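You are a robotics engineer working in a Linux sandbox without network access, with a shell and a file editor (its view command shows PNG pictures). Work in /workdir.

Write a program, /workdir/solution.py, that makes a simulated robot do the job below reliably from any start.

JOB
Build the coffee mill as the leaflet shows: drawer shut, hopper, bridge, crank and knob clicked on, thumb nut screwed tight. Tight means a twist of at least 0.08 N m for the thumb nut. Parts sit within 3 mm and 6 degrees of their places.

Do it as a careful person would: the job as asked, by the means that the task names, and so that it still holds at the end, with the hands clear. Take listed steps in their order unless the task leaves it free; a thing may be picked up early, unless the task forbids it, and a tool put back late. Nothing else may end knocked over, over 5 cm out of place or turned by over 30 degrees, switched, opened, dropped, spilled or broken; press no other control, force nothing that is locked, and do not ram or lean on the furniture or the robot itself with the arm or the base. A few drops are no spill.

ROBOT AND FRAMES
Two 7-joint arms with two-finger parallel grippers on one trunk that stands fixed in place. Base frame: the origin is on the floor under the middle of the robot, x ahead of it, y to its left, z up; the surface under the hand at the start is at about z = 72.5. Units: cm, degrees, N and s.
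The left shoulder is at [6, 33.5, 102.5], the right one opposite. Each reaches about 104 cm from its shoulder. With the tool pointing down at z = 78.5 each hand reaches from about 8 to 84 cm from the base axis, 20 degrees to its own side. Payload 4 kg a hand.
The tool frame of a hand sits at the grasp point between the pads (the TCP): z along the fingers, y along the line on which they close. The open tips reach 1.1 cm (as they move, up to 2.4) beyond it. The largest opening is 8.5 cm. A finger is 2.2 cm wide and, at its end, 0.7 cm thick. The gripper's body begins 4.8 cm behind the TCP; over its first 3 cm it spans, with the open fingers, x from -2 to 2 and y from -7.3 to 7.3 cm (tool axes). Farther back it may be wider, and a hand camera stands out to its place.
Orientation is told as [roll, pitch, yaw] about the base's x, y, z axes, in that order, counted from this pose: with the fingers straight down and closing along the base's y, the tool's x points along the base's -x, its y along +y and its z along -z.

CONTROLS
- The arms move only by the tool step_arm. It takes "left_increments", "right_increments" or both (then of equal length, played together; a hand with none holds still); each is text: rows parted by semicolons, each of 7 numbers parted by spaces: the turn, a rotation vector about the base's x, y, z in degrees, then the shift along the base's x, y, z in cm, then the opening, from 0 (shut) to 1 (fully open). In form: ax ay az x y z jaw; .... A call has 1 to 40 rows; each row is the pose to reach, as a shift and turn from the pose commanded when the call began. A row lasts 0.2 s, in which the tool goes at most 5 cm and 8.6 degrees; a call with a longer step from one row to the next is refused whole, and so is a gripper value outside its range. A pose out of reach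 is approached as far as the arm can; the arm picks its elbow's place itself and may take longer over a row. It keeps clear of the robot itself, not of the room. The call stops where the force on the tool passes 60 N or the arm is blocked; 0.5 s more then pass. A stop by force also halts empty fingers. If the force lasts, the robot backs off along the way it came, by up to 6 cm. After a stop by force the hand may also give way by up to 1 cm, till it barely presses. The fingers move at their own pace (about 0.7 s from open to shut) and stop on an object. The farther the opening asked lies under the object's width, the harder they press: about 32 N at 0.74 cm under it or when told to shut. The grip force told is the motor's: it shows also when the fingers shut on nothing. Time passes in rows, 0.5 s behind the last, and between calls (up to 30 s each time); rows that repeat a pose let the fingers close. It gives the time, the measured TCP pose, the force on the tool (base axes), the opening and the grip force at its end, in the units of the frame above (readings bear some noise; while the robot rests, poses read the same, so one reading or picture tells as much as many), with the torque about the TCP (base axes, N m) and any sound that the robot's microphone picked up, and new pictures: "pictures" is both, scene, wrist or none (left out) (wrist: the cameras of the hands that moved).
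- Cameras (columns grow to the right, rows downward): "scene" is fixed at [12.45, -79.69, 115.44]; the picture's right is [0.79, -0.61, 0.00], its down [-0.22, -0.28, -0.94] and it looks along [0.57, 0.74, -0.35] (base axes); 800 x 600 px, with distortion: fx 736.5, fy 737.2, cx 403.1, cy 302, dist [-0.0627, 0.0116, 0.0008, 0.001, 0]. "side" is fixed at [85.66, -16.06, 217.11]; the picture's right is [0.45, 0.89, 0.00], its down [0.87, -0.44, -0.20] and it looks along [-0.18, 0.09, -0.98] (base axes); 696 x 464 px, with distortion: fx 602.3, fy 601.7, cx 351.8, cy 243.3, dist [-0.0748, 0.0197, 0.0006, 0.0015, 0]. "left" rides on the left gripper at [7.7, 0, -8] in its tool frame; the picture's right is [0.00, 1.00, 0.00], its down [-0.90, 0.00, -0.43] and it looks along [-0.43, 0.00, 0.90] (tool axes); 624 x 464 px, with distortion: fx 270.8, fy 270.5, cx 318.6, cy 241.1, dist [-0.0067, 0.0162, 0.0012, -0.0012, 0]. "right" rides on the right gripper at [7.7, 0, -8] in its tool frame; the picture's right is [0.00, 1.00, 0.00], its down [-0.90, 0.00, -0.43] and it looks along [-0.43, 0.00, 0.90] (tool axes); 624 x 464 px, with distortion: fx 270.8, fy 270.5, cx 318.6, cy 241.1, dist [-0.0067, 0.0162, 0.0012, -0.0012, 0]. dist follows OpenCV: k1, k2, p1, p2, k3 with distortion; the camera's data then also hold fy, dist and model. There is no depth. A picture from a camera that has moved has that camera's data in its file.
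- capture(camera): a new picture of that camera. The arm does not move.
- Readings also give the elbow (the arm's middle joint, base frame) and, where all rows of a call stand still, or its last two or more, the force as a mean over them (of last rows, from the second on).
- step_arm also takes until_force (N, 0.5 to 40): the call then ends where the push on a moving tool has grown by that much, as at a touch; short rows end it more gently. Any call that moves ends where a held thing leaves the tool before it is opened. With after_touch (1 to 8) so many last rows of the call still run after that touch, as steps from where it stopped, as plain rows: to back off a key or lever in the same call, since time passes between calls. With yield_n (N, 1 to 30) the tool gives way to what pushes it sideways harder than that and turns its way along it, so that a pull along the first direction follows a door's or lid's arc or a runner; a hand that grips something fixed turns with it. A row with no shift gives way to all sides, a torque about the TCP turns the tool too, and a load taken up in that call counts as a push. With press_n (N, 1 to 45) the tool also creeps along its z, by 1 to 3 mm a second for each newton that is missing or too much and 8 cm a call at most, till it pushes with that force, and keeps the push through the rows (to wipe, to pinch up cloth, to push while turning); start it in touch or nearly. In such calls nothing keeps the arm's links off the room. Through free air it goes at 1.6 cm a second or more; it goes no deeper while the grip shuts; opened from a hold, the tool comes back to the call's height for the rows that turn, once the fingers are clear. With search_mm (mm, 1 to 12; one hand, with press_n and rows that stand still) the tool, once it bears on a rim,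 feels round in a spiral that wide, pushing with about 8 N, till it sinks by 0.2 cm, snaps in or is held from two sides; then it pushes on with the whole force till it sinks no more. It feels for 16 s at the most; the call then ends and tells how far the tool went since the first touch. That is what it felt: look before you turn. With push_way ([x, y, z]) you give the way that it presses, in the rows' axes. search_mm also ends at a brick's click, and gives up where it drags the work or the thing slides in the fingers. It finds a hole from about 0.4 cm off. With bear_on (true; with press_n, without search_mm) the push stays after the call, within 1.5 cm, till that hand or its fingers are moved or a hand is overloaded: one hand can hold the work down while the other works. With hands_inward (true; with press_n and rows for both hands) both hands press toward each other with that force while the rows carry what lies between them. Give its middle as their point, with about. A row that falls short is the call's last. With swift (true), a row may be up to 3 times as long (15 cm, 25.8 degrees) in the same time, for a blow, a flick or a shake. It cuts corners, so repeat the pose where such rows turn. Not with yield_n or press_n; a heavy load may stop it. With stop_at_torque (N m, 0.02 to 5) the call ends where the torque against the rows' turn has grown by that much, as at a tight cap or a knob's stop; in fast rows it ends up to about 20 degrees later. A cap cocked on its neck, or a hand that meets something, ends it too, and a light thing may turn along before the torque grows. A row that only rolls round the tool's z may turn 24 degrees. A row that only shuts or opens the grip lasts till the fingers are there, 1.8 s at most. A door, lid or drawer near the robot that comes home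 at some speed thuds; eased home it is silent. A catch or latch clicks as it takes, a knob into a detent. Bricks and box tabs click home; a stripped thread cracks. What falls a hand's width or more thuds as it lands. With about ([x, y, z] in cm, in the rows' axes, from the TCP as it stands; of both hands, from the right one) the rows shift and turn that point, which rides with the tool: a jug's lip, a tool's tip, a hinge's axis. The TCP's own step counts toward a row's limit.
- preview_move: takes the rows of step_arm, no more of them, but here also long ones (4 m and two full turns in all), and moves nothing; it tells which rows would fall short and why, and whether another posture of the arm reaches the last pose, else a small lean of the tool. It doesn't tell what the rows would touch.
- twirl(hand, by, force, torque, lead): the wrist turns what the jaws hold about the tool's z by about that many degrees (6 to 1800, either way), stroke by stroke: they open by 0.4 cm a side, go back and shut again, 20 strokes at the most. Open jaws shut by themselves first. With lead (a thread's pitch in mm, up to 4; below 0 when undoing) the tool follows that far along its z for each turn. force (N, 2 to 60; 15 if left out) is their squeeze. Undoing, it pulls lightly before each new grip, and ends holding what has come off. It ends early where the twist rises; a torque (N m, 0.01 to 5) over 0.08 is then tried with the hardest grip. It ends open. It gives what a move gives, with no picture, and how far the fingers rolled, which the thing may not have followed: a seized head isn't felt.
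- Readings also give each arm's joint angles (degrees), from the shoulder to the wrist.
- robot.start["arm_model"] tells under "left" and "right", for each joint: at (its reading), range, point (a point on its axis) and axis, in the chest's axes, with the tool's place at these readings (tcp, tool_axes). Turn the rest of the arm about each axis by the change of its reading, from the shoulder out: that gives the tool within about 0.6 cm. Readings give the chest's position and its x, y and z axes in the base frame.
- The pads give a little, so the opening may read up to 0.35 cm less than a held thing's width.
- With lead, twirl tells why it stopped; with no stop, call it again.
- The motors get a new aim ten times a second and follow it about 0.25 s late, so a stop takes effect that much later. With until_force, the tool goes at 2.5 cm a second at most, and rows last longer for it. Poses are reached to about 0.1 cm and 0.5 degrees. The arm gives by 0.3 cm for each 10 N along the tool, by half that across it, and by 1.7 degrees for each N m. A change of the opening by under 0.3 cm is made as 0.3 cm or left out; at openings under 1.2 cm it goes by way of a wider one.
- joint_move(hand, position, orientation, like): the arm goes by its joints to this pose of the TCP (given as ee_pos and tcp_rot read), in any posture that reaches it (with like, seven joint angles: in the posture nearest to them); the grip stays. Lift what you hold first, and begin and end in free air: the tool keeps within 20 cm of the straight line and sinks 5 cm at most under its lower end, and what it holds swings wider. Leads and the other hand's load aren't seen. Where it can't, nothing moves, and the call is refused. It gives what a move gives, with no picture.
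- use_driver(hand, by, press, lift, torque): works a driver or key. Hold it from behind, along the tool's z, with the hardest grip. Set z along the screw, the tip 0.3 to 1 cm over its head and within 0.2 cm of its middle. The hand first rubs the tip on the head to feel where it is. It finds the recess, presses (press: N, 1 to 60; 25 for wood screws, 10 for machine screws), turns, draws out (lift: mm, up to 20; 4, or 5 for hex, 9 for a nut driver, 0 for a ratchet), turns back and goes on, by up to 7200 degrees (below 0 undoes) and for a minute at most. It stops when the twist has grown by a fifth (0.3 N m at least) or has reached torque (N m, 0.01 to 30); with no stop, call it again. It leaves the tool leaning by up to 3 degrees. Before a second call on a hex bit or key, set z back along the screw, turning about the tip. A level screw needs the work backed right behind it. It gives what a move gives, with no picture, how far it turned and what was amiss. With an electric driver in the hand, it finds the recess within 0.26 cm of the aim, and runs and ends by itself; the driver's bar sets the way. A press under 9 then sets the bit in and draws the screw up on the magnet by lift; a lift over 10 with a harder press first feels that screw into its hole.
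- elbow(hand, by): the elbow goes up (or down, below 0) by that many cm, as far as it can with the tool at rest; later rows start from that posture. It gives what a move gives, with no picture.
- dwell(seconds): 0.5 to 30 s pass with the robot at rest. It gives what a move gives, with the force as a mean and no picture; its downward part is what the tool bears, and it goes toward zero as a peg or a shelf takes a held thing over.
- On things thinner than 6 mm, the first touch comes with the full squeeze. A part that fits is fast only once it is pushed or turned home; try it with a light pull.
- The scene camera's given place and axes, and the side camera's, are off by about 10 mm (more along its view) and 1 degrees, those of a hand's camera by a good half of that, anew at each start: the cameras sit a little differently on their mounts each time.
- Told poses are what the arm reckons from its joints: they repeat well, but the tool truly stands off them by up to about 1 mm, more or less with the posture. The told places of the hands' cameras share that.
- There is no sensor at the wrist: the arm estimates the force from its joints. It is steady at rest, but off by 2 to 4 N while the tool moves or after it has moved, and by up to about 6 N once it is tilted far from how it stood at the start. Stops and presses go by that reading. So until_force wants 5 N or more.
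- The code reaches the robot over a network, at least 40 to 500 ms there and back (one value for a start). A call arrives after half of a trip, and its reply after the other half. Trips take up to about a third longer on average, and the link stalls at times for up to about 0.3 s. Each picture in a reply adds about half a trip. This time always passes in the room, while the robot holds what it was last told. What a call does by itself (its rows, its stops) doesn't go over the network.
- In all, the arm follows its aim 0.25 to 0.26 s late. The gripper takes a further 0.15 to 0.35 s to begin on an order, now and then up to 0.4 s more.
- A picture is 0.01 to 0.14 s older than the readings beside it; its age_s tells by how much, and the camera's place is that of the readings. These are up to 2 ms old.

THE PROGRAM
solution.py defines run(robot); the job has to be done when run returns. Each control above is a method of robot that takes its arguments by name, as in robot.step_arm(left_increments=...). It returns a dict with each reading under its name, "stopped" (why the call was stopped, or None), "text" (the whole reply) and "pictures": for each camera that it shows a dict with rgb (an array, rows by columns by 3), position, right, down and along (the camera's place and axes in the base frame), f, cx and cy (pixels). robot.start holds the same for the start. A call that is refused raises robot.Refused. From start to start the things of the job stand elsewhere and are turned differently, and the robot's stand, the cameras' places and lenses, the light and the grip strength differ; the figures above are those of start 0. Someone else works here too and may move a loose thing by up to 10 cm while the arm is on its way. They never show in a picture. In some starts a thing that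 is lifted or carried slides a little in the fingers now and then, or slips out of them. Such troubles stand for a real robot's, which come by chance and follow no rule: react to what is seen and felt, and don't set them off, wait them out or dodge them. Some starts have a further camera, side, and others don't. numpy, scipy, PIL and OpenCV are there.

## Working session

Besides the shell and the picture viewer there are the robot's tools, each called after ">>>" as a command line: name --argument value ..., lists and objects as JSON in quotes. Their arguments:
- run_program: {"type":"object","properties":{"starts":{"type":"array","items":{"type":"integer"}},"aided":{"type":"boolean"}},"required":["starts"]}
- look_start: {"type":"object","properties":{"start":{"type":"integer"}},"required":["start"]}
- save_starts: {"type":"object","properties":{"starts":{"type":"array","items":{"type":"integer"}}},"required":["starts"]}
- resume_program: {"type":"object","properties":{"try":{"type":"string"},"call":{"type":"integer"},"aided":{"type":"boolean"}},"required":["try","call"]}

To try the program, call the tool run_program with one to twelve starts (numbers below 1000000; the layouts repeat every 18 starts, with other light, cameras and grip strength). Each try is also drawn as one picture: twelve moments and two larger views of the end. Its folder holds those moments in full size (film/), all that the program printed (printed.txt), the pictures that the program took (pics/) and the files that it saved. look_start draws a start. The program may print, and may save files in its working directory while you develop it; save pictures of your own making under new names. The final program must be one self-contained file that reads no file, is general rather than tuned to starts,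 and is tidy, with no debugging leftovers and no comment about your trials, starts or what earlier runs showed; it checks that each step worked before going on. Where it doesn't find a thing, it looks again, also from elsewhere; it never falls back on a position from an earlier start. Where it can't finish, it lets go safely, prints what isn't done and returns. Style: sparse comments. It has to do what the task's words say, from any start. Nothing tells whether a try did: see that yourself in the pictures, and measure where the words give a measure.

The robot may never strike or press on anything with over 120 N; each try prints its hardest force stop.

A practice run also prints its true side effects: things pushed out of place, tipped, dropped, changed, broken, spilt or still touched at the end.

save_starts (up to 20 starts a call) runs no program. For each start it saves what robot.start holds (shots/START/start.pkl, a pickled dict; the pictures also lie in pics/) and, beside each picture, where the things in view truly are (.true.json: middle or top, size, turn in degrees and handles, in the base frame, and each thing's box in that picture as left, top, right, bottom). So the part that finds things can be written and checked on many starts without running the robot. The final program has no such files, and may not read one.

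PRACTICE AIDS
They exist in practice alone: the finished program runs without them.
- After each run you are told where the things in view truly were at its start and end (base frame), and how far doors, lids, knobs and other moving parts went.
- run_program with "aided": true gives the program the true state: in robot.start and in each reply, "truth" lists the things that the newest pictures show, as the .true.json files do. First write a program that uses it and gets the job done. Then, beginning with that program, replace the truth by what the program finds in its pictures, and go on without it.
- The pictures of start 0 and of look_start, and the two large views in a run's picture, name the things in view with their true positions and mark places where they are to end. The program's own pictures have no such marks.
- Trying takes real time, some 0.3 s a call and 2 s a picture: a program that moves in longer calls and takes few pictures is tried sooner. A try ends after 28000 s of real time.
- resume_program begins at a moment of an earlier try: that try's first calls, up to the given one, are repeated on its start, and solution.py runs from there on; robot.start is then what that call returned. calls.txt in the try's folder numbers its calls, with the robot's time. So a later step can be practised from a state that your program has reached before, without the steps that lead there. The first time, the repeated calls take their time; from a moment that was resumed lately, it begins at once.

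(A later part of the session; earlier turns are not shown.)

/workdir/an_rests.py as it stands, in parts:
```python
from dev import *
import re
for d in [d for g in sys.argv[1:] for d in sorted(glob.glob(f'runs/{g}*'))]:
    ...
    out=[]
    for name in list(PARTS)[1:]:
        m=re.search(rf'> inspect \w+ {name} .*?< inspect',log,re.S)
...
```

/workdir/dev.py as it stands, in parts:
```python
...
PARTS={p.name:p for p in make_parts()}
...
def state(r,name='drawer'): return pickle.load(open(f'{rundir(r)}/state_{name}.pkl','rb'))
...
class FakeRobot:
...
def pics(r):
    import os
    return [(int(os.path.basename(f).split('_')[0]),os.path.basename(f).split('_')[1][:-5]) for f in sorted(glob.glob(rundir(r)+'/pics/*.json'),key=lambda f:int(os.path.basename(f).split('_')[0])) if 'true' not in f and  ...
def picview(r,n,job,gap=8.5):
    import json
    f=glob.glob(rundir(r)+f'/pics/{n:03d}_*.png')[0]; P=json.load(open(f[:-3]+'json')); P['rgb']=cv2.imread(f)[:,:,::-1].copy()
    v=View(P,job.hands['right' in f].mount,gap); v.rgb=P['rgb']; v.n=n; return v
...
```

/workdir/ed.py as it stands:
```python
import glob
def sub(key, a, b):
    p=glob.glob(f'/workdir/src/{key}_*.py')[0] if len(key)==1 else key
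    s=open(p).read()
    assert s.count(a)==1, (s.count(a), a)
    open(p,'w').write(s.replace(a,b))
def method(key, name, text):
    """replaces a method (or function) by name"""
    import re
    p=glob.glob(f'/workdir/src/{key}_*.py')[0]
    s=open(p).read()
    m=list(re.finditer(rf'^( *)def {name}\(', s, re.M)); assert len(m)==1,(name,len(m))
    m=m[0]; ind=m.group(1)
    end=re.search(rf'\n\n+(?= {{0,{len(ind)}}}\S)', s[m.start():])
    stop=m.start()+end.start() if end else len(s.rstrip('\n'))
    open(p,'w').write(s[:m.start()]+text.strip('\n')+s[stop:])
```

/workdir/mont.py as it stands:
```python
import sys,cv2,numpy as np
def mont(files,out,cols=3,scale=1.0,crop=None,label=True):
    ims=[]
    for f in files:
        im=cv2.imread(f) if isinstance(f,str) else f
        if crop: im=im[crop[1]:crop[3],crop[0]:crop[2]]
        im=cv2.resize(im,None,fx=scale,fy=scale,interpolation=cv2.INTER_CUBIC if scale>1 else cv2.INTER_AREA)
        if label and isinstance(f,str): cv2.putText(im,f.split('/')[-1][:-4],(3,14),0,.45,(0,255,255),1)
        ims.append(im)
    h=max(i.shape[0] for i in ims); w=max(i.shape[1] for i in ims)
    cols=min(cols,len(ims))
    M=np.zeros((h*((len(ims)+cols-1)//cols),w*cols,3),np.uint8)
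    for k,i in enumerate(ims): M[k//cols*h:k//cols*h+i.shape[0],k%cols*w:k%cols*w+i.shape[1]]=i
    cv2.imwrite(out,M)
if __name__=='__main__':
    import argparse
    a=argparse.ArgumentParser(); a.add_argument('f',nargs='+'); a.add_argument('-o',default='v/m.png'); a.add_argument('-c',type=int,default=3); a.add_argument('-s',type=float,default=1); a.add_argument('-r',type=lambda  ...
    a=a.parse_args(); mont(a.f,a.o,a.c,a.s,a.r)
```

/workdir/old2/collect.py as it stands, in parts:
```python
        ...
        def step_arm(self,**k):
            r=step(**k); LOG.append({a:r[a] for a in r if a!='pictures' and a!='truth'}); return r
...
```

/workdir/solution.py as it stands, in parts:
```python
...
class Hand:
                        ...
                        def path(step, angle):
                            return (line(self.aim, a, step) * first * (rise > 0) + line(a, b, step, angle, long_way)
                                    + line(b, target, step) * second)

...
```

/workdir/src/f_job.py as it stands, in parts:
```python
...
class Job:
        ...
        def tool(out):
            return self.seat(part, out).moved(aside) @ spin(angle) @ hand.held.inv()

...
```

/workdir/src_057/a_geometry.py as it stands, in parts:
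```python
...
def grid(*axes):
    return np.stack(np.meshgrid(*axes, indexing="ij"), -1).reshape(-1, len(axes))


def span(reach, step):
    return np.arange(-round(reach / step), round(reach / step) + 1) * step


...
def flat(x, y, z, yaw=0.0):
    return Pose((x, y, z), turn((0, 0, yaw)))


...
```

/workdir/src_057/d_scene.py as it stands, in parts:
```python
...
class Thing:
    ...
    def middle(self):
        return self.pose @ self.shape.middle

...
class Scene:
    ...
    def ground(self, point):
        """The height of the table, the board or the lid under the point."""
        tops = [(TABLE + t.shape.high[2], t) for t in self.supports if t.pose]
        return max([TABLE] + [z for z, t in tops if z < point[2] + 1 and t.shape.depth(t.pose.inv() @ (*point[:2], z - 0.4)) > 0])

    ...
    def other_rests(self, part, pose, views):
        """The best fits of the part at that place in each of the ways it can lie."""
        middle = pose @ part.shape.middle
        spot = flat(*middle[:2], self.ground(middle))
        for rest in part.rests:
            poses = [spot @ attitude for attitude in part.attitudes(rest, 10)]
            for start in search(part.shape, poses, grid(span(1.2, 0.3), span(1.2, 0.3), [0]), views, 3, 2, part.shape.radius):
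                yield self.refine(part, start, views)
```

>>> resume_program --try "059_start409" --call 605 --aided true

```text
start 409: the program ran to its end; ended at 2139 s after 150 calls; force stops 0; side effects: none; picture: runs/060_start409/film.png
truly, at the start (base frame, cm): coffee mill case middle [54.4, 0.1, 76.6], turned 22.0 degrees; grounds drawer middle [47.4, 20.5, 75.5], turned -100.0 degrees; burr ring middle [56.4, 37.1, 74.8], turned -71.0 degrees; burr spindle middle [57.0, 23.4, 79.1], turned -86.0 degrees; notched collar middle [62.7, -32.8, 73.4], turned 109.0 degrees; bean hopper middle [59.5, -16.3, 75.3], turned -34.0 degrees; bearing bridge middle [47.5, 35.5, 74.0], turned 116.0 degrees; mill crank middle [38.5, -36.0, 74.1], turned -99.0 degrees; thumb nut middle [38.2, -14.1, 74.2], turned -152.0 degrees; crank knob middle [57.0, -35.6, 73.7], turned -87.0 degrees; cream prep board middle [46.7, 28.2, 73.4], turned -86.0 degrees; green prep board middle [46.0, -23.2, 72.9], turned -86.0 degrees; coffee mill leaflet middle [82.5, -8.3, 85.8], turned -93.0 degrees; green beaker middle [68.0, -45.5, 76.9], turned -90.0 degrees; yellow beaker middle [58.5, -50.0, 76.9], turned -90.0 degrees
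truly, at the end (base frame, cm): coffee mill case middle [54.6, 0.8, 76.6], turned -90.0 degrees; grounds drawer middle [51.9, 0.9, 75.9], turned -90.0 degrees; burr ring middle [54.3, 0.8, 80.2], turned 33.0 degrees; burr spindle middle [54.3, 0.8, 83.5], turned -30.0 degrees; notched collar middle [54.4, 0.8, 86.5], turned 94.0 degrees; bean hopper middle [54.3, 0.8, 82.7], turned 44.0 degrees; bearing bridge middle [54.3, 0.8, 85.1], turned 90.0 degrees; mill crank middle [54.3, -3.1, 88.0], turned -90.0 degrees; thumb nut middle [54.3, 0.7, 89.1], turned 168.0 degrees; crank knob middle [54.3, -7.1, 89.6], turned -139.0 degrees; cream prep board middle [46.7, 28.2, 73.4], turned -86.0 degrees; yellow beaker middle [58.5, -50.0, 76.9], turned -90.0 degrees; green prep board middle [46.0, -23.2, 72.9], turned -86.0 degrees; yellow beaker lid middle [57.5, -60.5, 73.5], turned -90.0 degrees; green beaker middle [68.0, -45.5, 76.9], turned -90.0 degrees
Trouble: the nut slipped out of the fingers.
The coffee mill is built.
calls 755 t 2138.4 cpu 68
```

```bash
cd /workdir; cat rests.txt; sed -n '1,/! mount/p' runs/060_start409/log.txt | grep -v '^ *[<>] \(travel\|look_at\|survey\|lookalikes\)' | cut -c1-180 | head -80; python sm.py 60
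```

```text
057:301 []
057:305 ['drawer180 <40.35 26.20 73.30 y109.5 t0.0> 0.38 true [34.9, 24.3, 75.5] y-70.0 t0', 'drawer90 <40.06 26.42 72.72 y109.4 t1.3> 0.30 true [34.9, 24.3, 75.5] y-70.0 t0']
057:310 ['drawer90 <33.43 5.57 72.66 y-82.4 t8.0> 0.36 true [38.1, 6.3, 75.5] y98.0 t7']
057:313 ['drawer90 <45.40 18.94 73.35 y-126.8 t5.8> 0.45 true [50.0, 15.4, 75.3] y53.0 t6']
057:317 ['drawer90 <48.00 13.11 73.40 y37.0 t1.7> 0.49 true [44.5, 17.6, 75.5] y-143.0 t0']
057:323 ['drawer90 <40.14 26.30 73.30 y109.7 t0.0> 0.42 true [34.9, 24.3, 75.5] y-70.0 t0']
054:225 ['drawer90 <56.73 11.91 73.01 y58.2 t1.1> 0.46 true [51.9, 14.8, 75.5] y-122.0 t0']
054:226 []
054:227 ['drawer90 <47.95 13.11 73.17 y36.9 t0.8> 0.42 true [44.5, 17.6, 75.5] y-143.0 t0']
054:228 ['drawer90 <38.87 33.95 73.30 y-121.2 t0.0> 0.47 true [43.7, 30.9, 75.5] y59.0 t0']
054:229 ['drawer180 <52.96 19.37 73.30 y79.5 t0.0> 0.43 true [47.4, 20.5, 75.5] y-100.0 t0', 'drawer90 <52.96 19.37 73.30 y79.5 t0.0> 0.43 true [47.4, 20.5, 75.5] y-100.0 t0']
054:230 ['drawer90 <35.23 16.95 72.99 y-107.2 t1.2> 0.44 true [40.5, 15.1, 75.5] y73.0 t0']
054:231 []
052:217 []
052:218 []
052:219 []
052:221 ['drawer90 <45.34 31.81 73.30 y111.3 t0.0> 0.36 true [40.0, 29.8, 75.5] y-69.0 t0']
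052:222 ['drawer90 <48.32 21.20 73.30 y-95.5 t0.0> 0.41 true [53.7, 20.6, 75.5] y84.0 t0']
052:224 ['drawer90 <43.25 16.24 73.30 y-65.7 t0.0> 0.39 true [48.4, 18.5, 75.5] y114.0 t0']
> recover
< recover   cpu 0.0
> recover
< recover   cpu 0.0
> recover
< recover   cpu 0.0
STATE nut at call 605
> mount nut
  > fetch nut
    > find nut
      > inspect right nut <42.20 -1.80 72.50 y0.0 t0.0>
        #606 step_arm right 12  t=1630.5 [39.76, -3.2, 82.32] [12.4, -8.3, -15.9] F [-1.0, 0.7, 0.4] gap 8.51 
        #607 capture right t=None
        #608 step_arm right 21  t=1636.3 [40.05, -3.25, 79.63] [-6.5, 13.4, -165.8] F [-0.6, 0.9, -0.4] gap 8.51 
        #609 capture right t=None
        best_fit <42.34 -1.68 72.54 y-23.2 t4.4> 0.63
      < inspect [<42.34 -1.68 72.54 y-23.2 t4.4> 0.63] pose <42.20 -1.80 72.50 y0.0 t0.0> cpu 1.5
    < find  pose <42.34 -1.68 72.54 y-23.2 t4.4> ERR [0.07, 0.12, 0.03] tilt 4/0 cpu 1.5
    > plan right nut seat_places
    < plan  pose <42.34 -1.68 72.54 y-23.2 t4.4> cpu 3.0
    > plan left nut seat_places
    < plan  pose <42.34 -1.68 72.54 y-23.2 t4.4> cpu 3.0
    > plan right nut rest_places
    < plan  pose <42.34 -1.68 72.54 y-23.2 t4.4> cpu 3.0
    > plan left nut rest_places
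    < plan  pose <42.34 -1.68 72.54 y-23.2 t4.4> cpu 3.0
    > make_room [right left] nut
      > plan_push right nut
      < plan_push  pose <42.34 -1.68 72.54 y-23.2 t4.4> cpu 15.2
      > plan_push left nut
      < plan_push  pose <42.34 -1.68 72.54 y-23.2 t4.4> cpu 15.5
      > plan_shove nut
      < plan_shove [right <40.60 0.78 78.40 y0.0 t150.0> <46.90 0.78 78.40 y0.0 t150.0>] pose <42.34 -1.68 72.54 y-23.2 t4.4> cpu 0.3
      > push right <40.60 0.78 78.40 y0.0 t150.0> <46.90 0.78 78.40 y0.0 t150.0> 7.40 16
        #610 step_arm right 1  t=1668.2 [40.04, -3.23, 79.67] [-6.5, 13.5, -165.7] F [-0.7, 0.9, -0.5] gap 7.42 
        #611 step_arm right 21  t=1673.4 [37.74, 0.38, 83.71] [8.6, -27.2, -17.1] F [-2.0, 0.8, -0.9] gap 7.42 
        #612 step_arm right 3  t=1674.7 [37.51, 0.72, 83.67] [-0.2, -30.1, 0.0] F [-1.9, 1.4, 0.5] gap 7.42 
        #613 step_arm right 9 [('until_force', 8)] t=1677.8 [40.53, 0.73, 78.46] [-0.2, -30.1, 0.0] F [-2.2, 0.2, 0.2] gap 7.42 
        #614 step_arm right 16 [('until_force', 16)] t=1681.6 [46.36, 0.83, 78.48] [-0.1, -29.8, 0.2] F [-10.4, 1.3, 1.1] gap 7.49 
        #615 step_arm right 1  t=1682.5 [46.04, 0.61, 78.45] [-0.1, -30.1, 0.0] F [-1.3, 0.6, 0.0] gap 7.42 
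        #616 step_arm right 3  t=1683.7 [43.03, 0.67, 83.65] [-0.1, -30.2, 0.0] F [-1.6, 1.9, -0.2] gap 7.42 
      < push   cpu 0.4
      #617 step_arm right 1  t=1685.0 [43.04, 0.68, 83.66] [-0.1, -30.1, 0.0] F [-1.8, 1.6, -0.2] gap 8.51 
      #618 step_arm right 20  t=1689.8 [57.43, 3.13, 92.08] [-0.4, 0.0, -134.9] F [0.0, -0.8, -0.2] gap 8.51 
      #619 capture right t=None
      #620 step_arm right 16  t=1694.0 [51.62, 1.55, 92.12] [0.2, -0.1, -14.9] F [-1.0, 0.3, -0.1] gap 8.51 
      #621 capture right t=None
      > follow_mill [V619 V621]
        best_fit <54.52 0.97 72.50 y-89.8 t0.0> 0.65
      < follow_mill 0.37 case <54.52 0.97 72.50 y-89.8 t0.0> cpu 0.6
    < make_room  pose <42.34 -1.68 72.54 y-23.2 t4.4> cpu 32.2
    > find nut
      #622 step_arm right 4  t=1696.3 [40.98, -1.43, 92.26] [0.0, 11.9, -15.0] F [-0.6, 0.3, -0.1] gap 8.51 
      #623 capture right t=None
      #624 step_arm right 13  t=1699.8 [43.48, 3.28, 91.64] [0.1, 0.2, -105.1] F [-0.4, 1.2, -1.4] gap 8.51 
      #625 capture right t=None
      #626 step_arm right 13  t=1703.4 [43.25, -2.16, 92.19] [-0.2, 12.1, 165.1] F [-1.1, 1.5, 0.1] gap 8.51 
      #627 capture right t=None
      > inspect right nut <42.32 -1.68 72.53 y-8.4 t0.5>
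        #628 step_arm right 9  t=1708.7 [41.71, -2.28, 80.12] [0.1, 0.0, -135.0] F [0.3, 0.0, -0.2] gap 8.51 
        #629 capture right t=None
        #630 step_arm right 19  t=1713.7 [42.91, -1.94, 80.11] [0.1, -0.1, -14.9] F [-1.0, 0.2, 0.9] gap 8.51 
        #631 capture right t=None
        best_fit <42.27 -1.66 72.49 y7.7 t1.7> 0.74
        best_fit <42.26 -1.66 72.49 y-40.7 t1.9> 0.73
        best_fit <42.67 -1.43 73.19 y-122.7 t94.5> 0.40
        best_fit <41.87 -1.85 72.88 y-4.3 t62.6> 0.36
        best_fit <42.36 -1.56 73.67 y-135.5 t160.7> 0.45
        best_fit <42.25 -1.69 73.62 y24.9 t177.9> 0.64
      < inspect [<42.26 -1.69 72.50 y-1.9 t0.0> 0.74]  cpu 2.6
    < find  pose <42.26 -1.69 72.50 y-1.9 t0.0> ERR [0.06, 0.11, -0.01] tilt 0/0 cpu 5.4
    > plan right nut seat_places
    < plan [right nut H2.34 <0.00 0.00 2.59 y0.0 t180.0> <54.52 0.97 89.00 y-49.8 t0.0>] pose <42.26 -1.69 72.50 y-1.9 t0.0> cpu 0.5
    > pick right nut H2.34 <0.00 0.00 2.59 y0.0 t180.0>
      #632 step_arm right 1  t=1718.5 [42.89, -1.95, 80.12] [0.1, -0.1, -15.0] F [-1.1, 0.3, 0.6] gap 4.13 
      #633 step_arm right 2  t=1719.6 [42.05, -1.8, 80.14] [0.0, -0.1, -16.9] F [0.9, 0.7, 0.1] gap 4.13 
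      #634 capture right t=None
      #635 step_arm right 7 [('until_force', 8)] t=1722.8 [42.12, -1.78, 75.06] [0.0, -0.1, -16.8] F [0.2, 0.8, 0.9] gap 4.13 
      #636 step_arm right 1  t=1724.0 [42.13, -1.79, 75.09] [0.1, 0.4, -16.9] F [-0.2, 1.2, 0.5] gap 2.43 
      #637 step_arm right 3  t=1725.6 [42.11, -1.77, 76.68] [0.1, 0.4, -16.9] F [0.1, 0.1, 2.0] gap 0.0 STOP stopped in row 3 (right hand): the held thing left the tool; the comman
== 060_start409
  637 ! pick: the nut slipped out of the fingers
```

```bash
cd /workdir && python - <<'EOF'
from ed import *
sub('d','''        spot = flat(*middle[:2], self.ground(middle))
''','''        spot, steps = flat(*middle[:2], self.ground(middle)), span(max(1.2, 0.4 * part.shape.radius), 0.3)
''')
sub('d','''grid(span(1.2, 0.3), span(1.2, 0.3), [0]), views, 3, 2, part.shape.radius)''','''grid(steps, steps, [0]), views, 3, 2 + 2 * (len(part.rests) == 1), part.shape.radius)''')
sub('an_rests.py',"for name in list(PARTS)[1:]:","for name in os.environ.get('P',' '.join(list(PARTS)[1:])).split():")
sub('an_rests.py',"import re","import re,os")
EOF
(P=drawer OMP_NUM_THREADS=1 python an_rests.py 054 052 > rests.txt 2>&1 &); P=drawer OMP_NUM_THREADS=1 python an_rests.py 057 051 048 047; cat rests.txt
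```

```text
057:301 []
057:305 []
057:310 []
057:313 []
057:317 []
057:323 []
051:198 []
051:199 []
051:200 []
051:201 []
051:202 []
051:203 []
051:204 []
051:205 []
051:206 []
048:108 []
048:109 []
048:115 []
048:123 []
047:101 []
047:104 []
047:105 []
047:106 []
047:107 []
047:97 []
054:225 []
054:226 []
054:227 []
054:228 []
054:229 []
054:230 []
054:231 []
052:217 []
052:218 []
052:219 []
052:221 []
052:222 []
052:224 []
```

```bash
cd /workdir && (P="ring spindle hopper bridge crank" OMP_NUM_THREADS=1 python an_rests.py 054 057 > rests.txt 2>&1 &); cat > t9.py <<'EOF'
from dev import *
r='58:402'
job=Job(FakeRobot(state('54:228')['start']))
ps=[n for n,h in pics(r)][26:58]
ims=[]
for n in ps:
    v=picview(r,n,job); im=cv2.resize(v.rgb[:,:,::-1],(260,193)); cv2.putText(im,f'{n} {v.tool.p.round(0).astype(int)}',(5,20),0,0.5,(0,0,255),2); ims.append(im)
ims=ims[:30]
cv2.imwrite('o.png',np.vstack([np.hstack(ims[k:k+6]) for k in range(0,30,6)]))
EOF
OMP_NUM_THREADS=1 python t9.py
```

```text
(no output)
```

View /workdir/o.png

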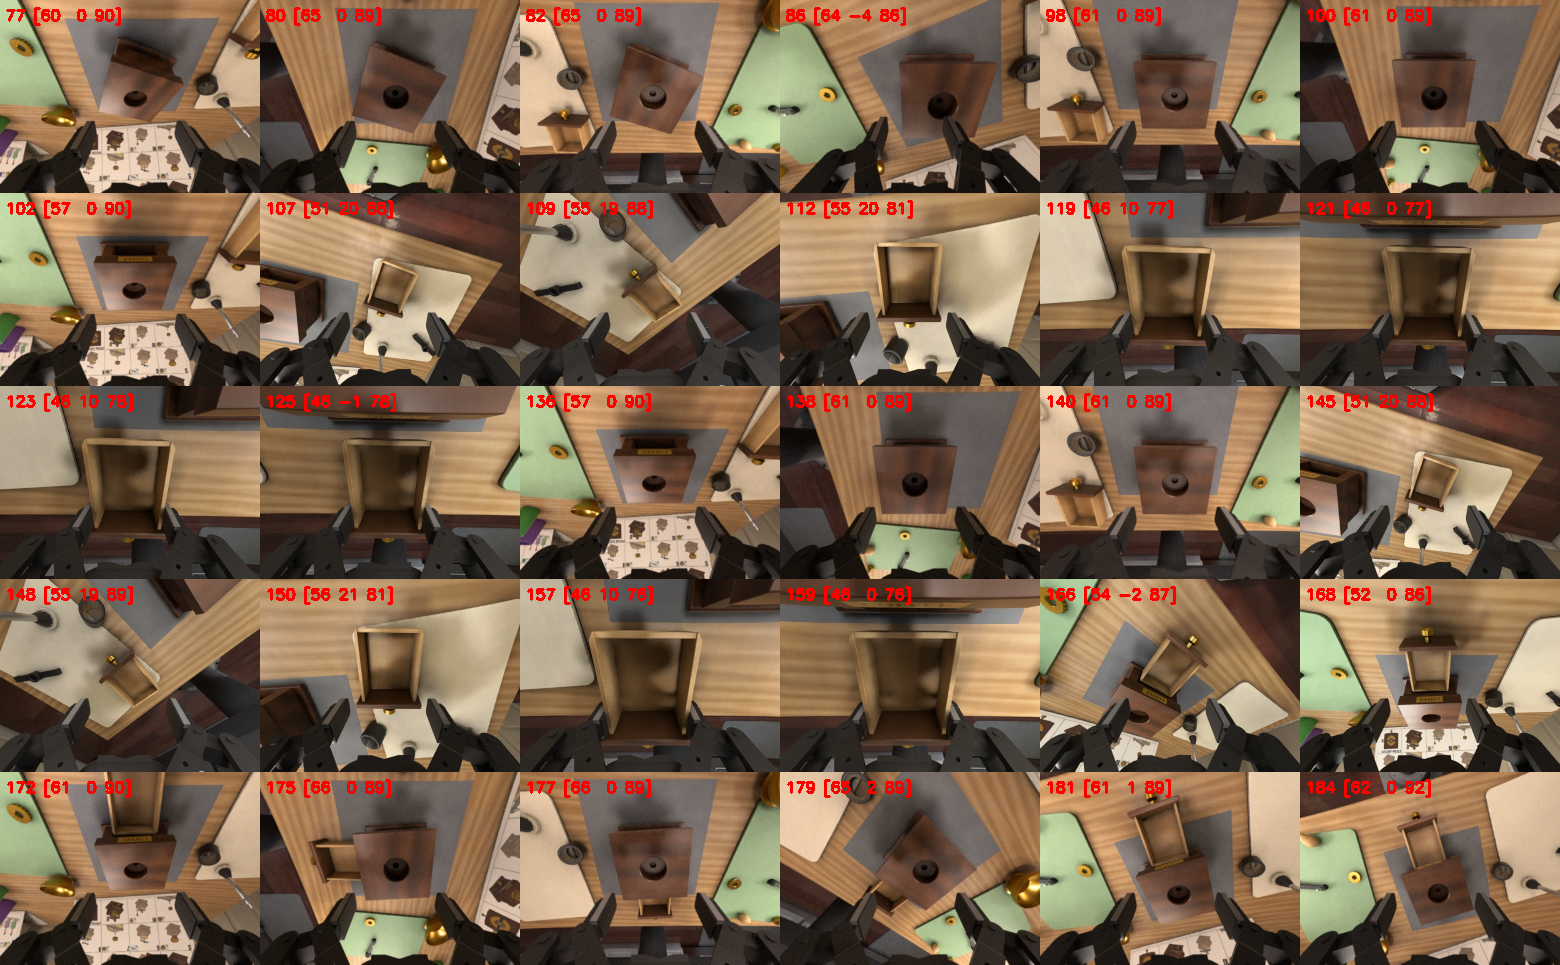

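```bash
cd /workdir && cat rests.txt; cat > probe.py <<'EOF'
import sys
body = '''
import numpy as np
OFFS = %s
def run(robot):
    cur = np.zeros(3)
    def go(path):
        nonlocal cur
        rows = "; ".join("0 0 0 %%.3f %%.3f %%.3f 0" %% tuple(np.array(p) - cur) for p in path)
        cur = np.array(path[-1], float)
        return robot.step_arm(left_increments=rows)
    def truth():
        t = {i["name"]: i for i in robot.capture(camera="scene")["truth"]}
        return t["coffee mill case"], t.get("grounds drawer")
    c0 = truth()[0]["centre"]
    for dy, dz in OFFS:
        go([(0.5, dy, dz), (1.1, dy, dz)])
        r = go([(1.1 + 0.4 * k, dy, dz) for k in range(1, 8)])
        c, d = truth()
        print((dy, dz), r["left_ee_pos"], r["left_tcp_rot"], r["left_wrist_force"], "case", c["centre"], c["yaw"], d and (d["centre"], d["foot_top_z"], d["tilt"]))
        if abs(c["centre"][0] - c0[0]) > 0.6:
            break
        go([(3.9 - 0.7 * k, dy, dz) for k in range(1, 6)])
''' % sys.argv[1]
open('solution.py','w').write(body)
EOF
python probe.py "[(0,0.3),(0,0.4),(0,0.22),(0,0.13),(0,0.05),(0,-0.05)]"
```

```text
054:225 []
054:226 []
```

>>> resume_program --try "057_start305" --call 94 --aided true

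```text
start 305: the program ran to its end; ended at 198 s after 4 calls; force stops 0; side effects: mill drawer is still touched; picture: runs/061_start305/film.png
truly, at the start (base frame, cm): coffee mill case middle [52.8, 3.0, 76.6], turned -130.0 degrees; grounds drawer middle [34.9, 24.3, 75.5], turned -70.0 degrees; burr ring middle [32.3, 36.0, 74.5], turned -63.0 degrees; burr spindle middle [58.4, 25.4, 79.1], turned -90.0 degrees; notched collar middle [44.3, -9.0, 73.5], turned 1.0 degrees; bean hopper middle [56.5, -32.1, 75.1], turned 178.0 degrees; bearing bridge middle [62.8, 20.2, 74.0], turned 162.0 degrees; mill crank middle [39.5, -23.1, 74.4], turned 76.0 degrees; thumb nut middle [57.6, -14.8, 74.2], turned 153.0 degrees; crank knob middle [40.9, -33.2, 74.1], turned -113.0 degrees; cream prep board middle [48.4, 30.9, 73.4], turned -90.0 degrees; green prep board middle [47.2, -20.3, 72.9], turned -89.0 degrees; yellow beaker middle [58.5, -45.0, 76.9], turned -90.0 degrees; green beaker middle [68.0, -40.5, 76.9], turned -90.0 degrees; coffee mill leaflet middle [82.0, 14.6, 85.8], turned -95.0 degrees; purple beaker middle [77.5, -45.0, 76.9], turned -90.0 degrees
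truly, at the end (base frame, cm): coffee mill case middle [54.1, 6.6, 76.6], turned -90.0 degrees; grounds drawer middle [42.3, 6.7, 76.3], turned -90.0 degrees; burr ring middle [32.3, 36.0, 74.5], turned -63.0 degrees; burr spindle middle [58.4, 25.4, 79.1], turned -90.0 degrees; notched collar middle [44.3, -9.0, 73.5], turned 1.0 degrees; bean hopper middle [56.5, -32.1, 75.1], turned 178.0 degrees; bearing bridge middle [62.8, 20.2, 74.0], turned 162.0 degrees; mill crank middle [39.5, -23.1, 74.4], turned 76.0 degrees; thumb nut middle [57.6, -14.8, 74.2], turned 153.0 degrees; crank knob middle [40.9, -33.2, 74.1], turned -113.0 degrees; cream prep board middle [48.4, 30.9, 73.4], turned -90.0 degrees; green prep board middle [47.2, -20.3, 72.9], turned -89.0 degrees; yellow beaker middle [58.5, -45.0, 76.9], turned -90.0 degrees; yellow beaker lid middle [57.5, -55.5, 73.5], turned -90.0 degrees; coffee mill leaflet middle [82.0, 14.6, 85.8], turned -95.0 degrees; green beaker middle [68.0, -40.5, 76.9], turned -90.0 degrees
(0, 0.3) [40.98, 6.73, 76.66] [-0.2, -15.0, 179.8] [-3.5, 0.6, -0.5] case [54.1, 6.6, 76.6] -90.0 ([42.3, 6.7, 76.3], [73.9, 78.7], 2)
```

```bash
cd /workdir && ls && cat rests.txt; cat probe.py; wc -l src/*
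```

```text
__pycache__
a1.txt
an_col.py
an_drawer.py
an_flip.py
an_grip.py
an_knob.py
an_meas.py
an_reach.py
an_rests.py
an_shove.py
an_slip.py
an_stock.py
an_sure.py
an_wb.py
build.py
dev.py
devtail.py
ed.py
edge.py
final_v1.py
final_v2.py
g0.txt
g1.txt
hook_case.py
hook_drop.py
hook_lost.py
hook_miss.py
hook_rec.py
hook_stock.py
hook_tmp.py
hook_toss.py
hook_toss2.py
kn.sh
lg.sh
m1.png
mc.py
mc1.txt
mc2.txt
mem.py
memlog.txt
mont.py
mounts.pkl
o.png
old
old2
old305.pkl
ov
pics
pl.sh
probe.py
prof.py
rests.txt
runs
shots
show.py
sm.py
solution.py
src
src_035
src_044
src_049
src_055
src_056
src_057
st54.txt
start0
state.pkl
t.py
t1.py
t10.py
t11.py
t2.py
t3.py
t4.py
t5.py
t6.py
t7.py
t8.py
t9.py
truth.py
v
wb.pkl
054:225 []
054:226 []
054:227 []
054:228 []
054:229 []
054:230 []
054:231 []
057:301 []
057:305 []
057:310 []
057:313 []
057:317 []
import sys
body = '''
import numpy as np
OFFS = %s
def run(robot):
    cur = np.zeros(3)
    def go(path):
        nonlocal cur
        rows = "; ".join("0 0 0 %%.3f %%.3f %%.3f 0" %% tuple(np.array(p) - cur) for p in path)
        cur = np.array(path[-1], float)
        return robot.step_arm(left_increments=rows)
    def truth():
        t = {i["name"]: i for i in robot.capture(camera="scene")["truth"]}
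        return t["coffee mill case"], t.get("grounds drawer")
    c0 = truth()[0]["centre"]
    for dy, dz in OFFS:
        go([(0.5, dy, dz), (1.1, dy, dz)])
        r = go([(1.1 + 0.4 * k, dy, dz) for k in range(1, 8)])
        c, d = truth()
        print((dy, dz), r["left_ee_pos"], r["left_tcp_rot"], r["left_wrist_force"], "case", c["centre"], c["yaw"], d and (d["centre"], d["foot_top_z"], d["tilt"]))
        if abs(c["centre"][0] - c0[0]) > 0.6:
            break
        go([(3.9 - 0.7 * k, dy, dz) for k in range(1, 6)])
''' % sys.argv[1]
open('solution.py','w').write(body)
  104 src/a_geometry.py
  191 src/b_shapes.py
  227 src/c_vision.py
  206 src/d_scene.py
  251 src/e_robot.py
  642 src/f_job.py
 1621 total
```

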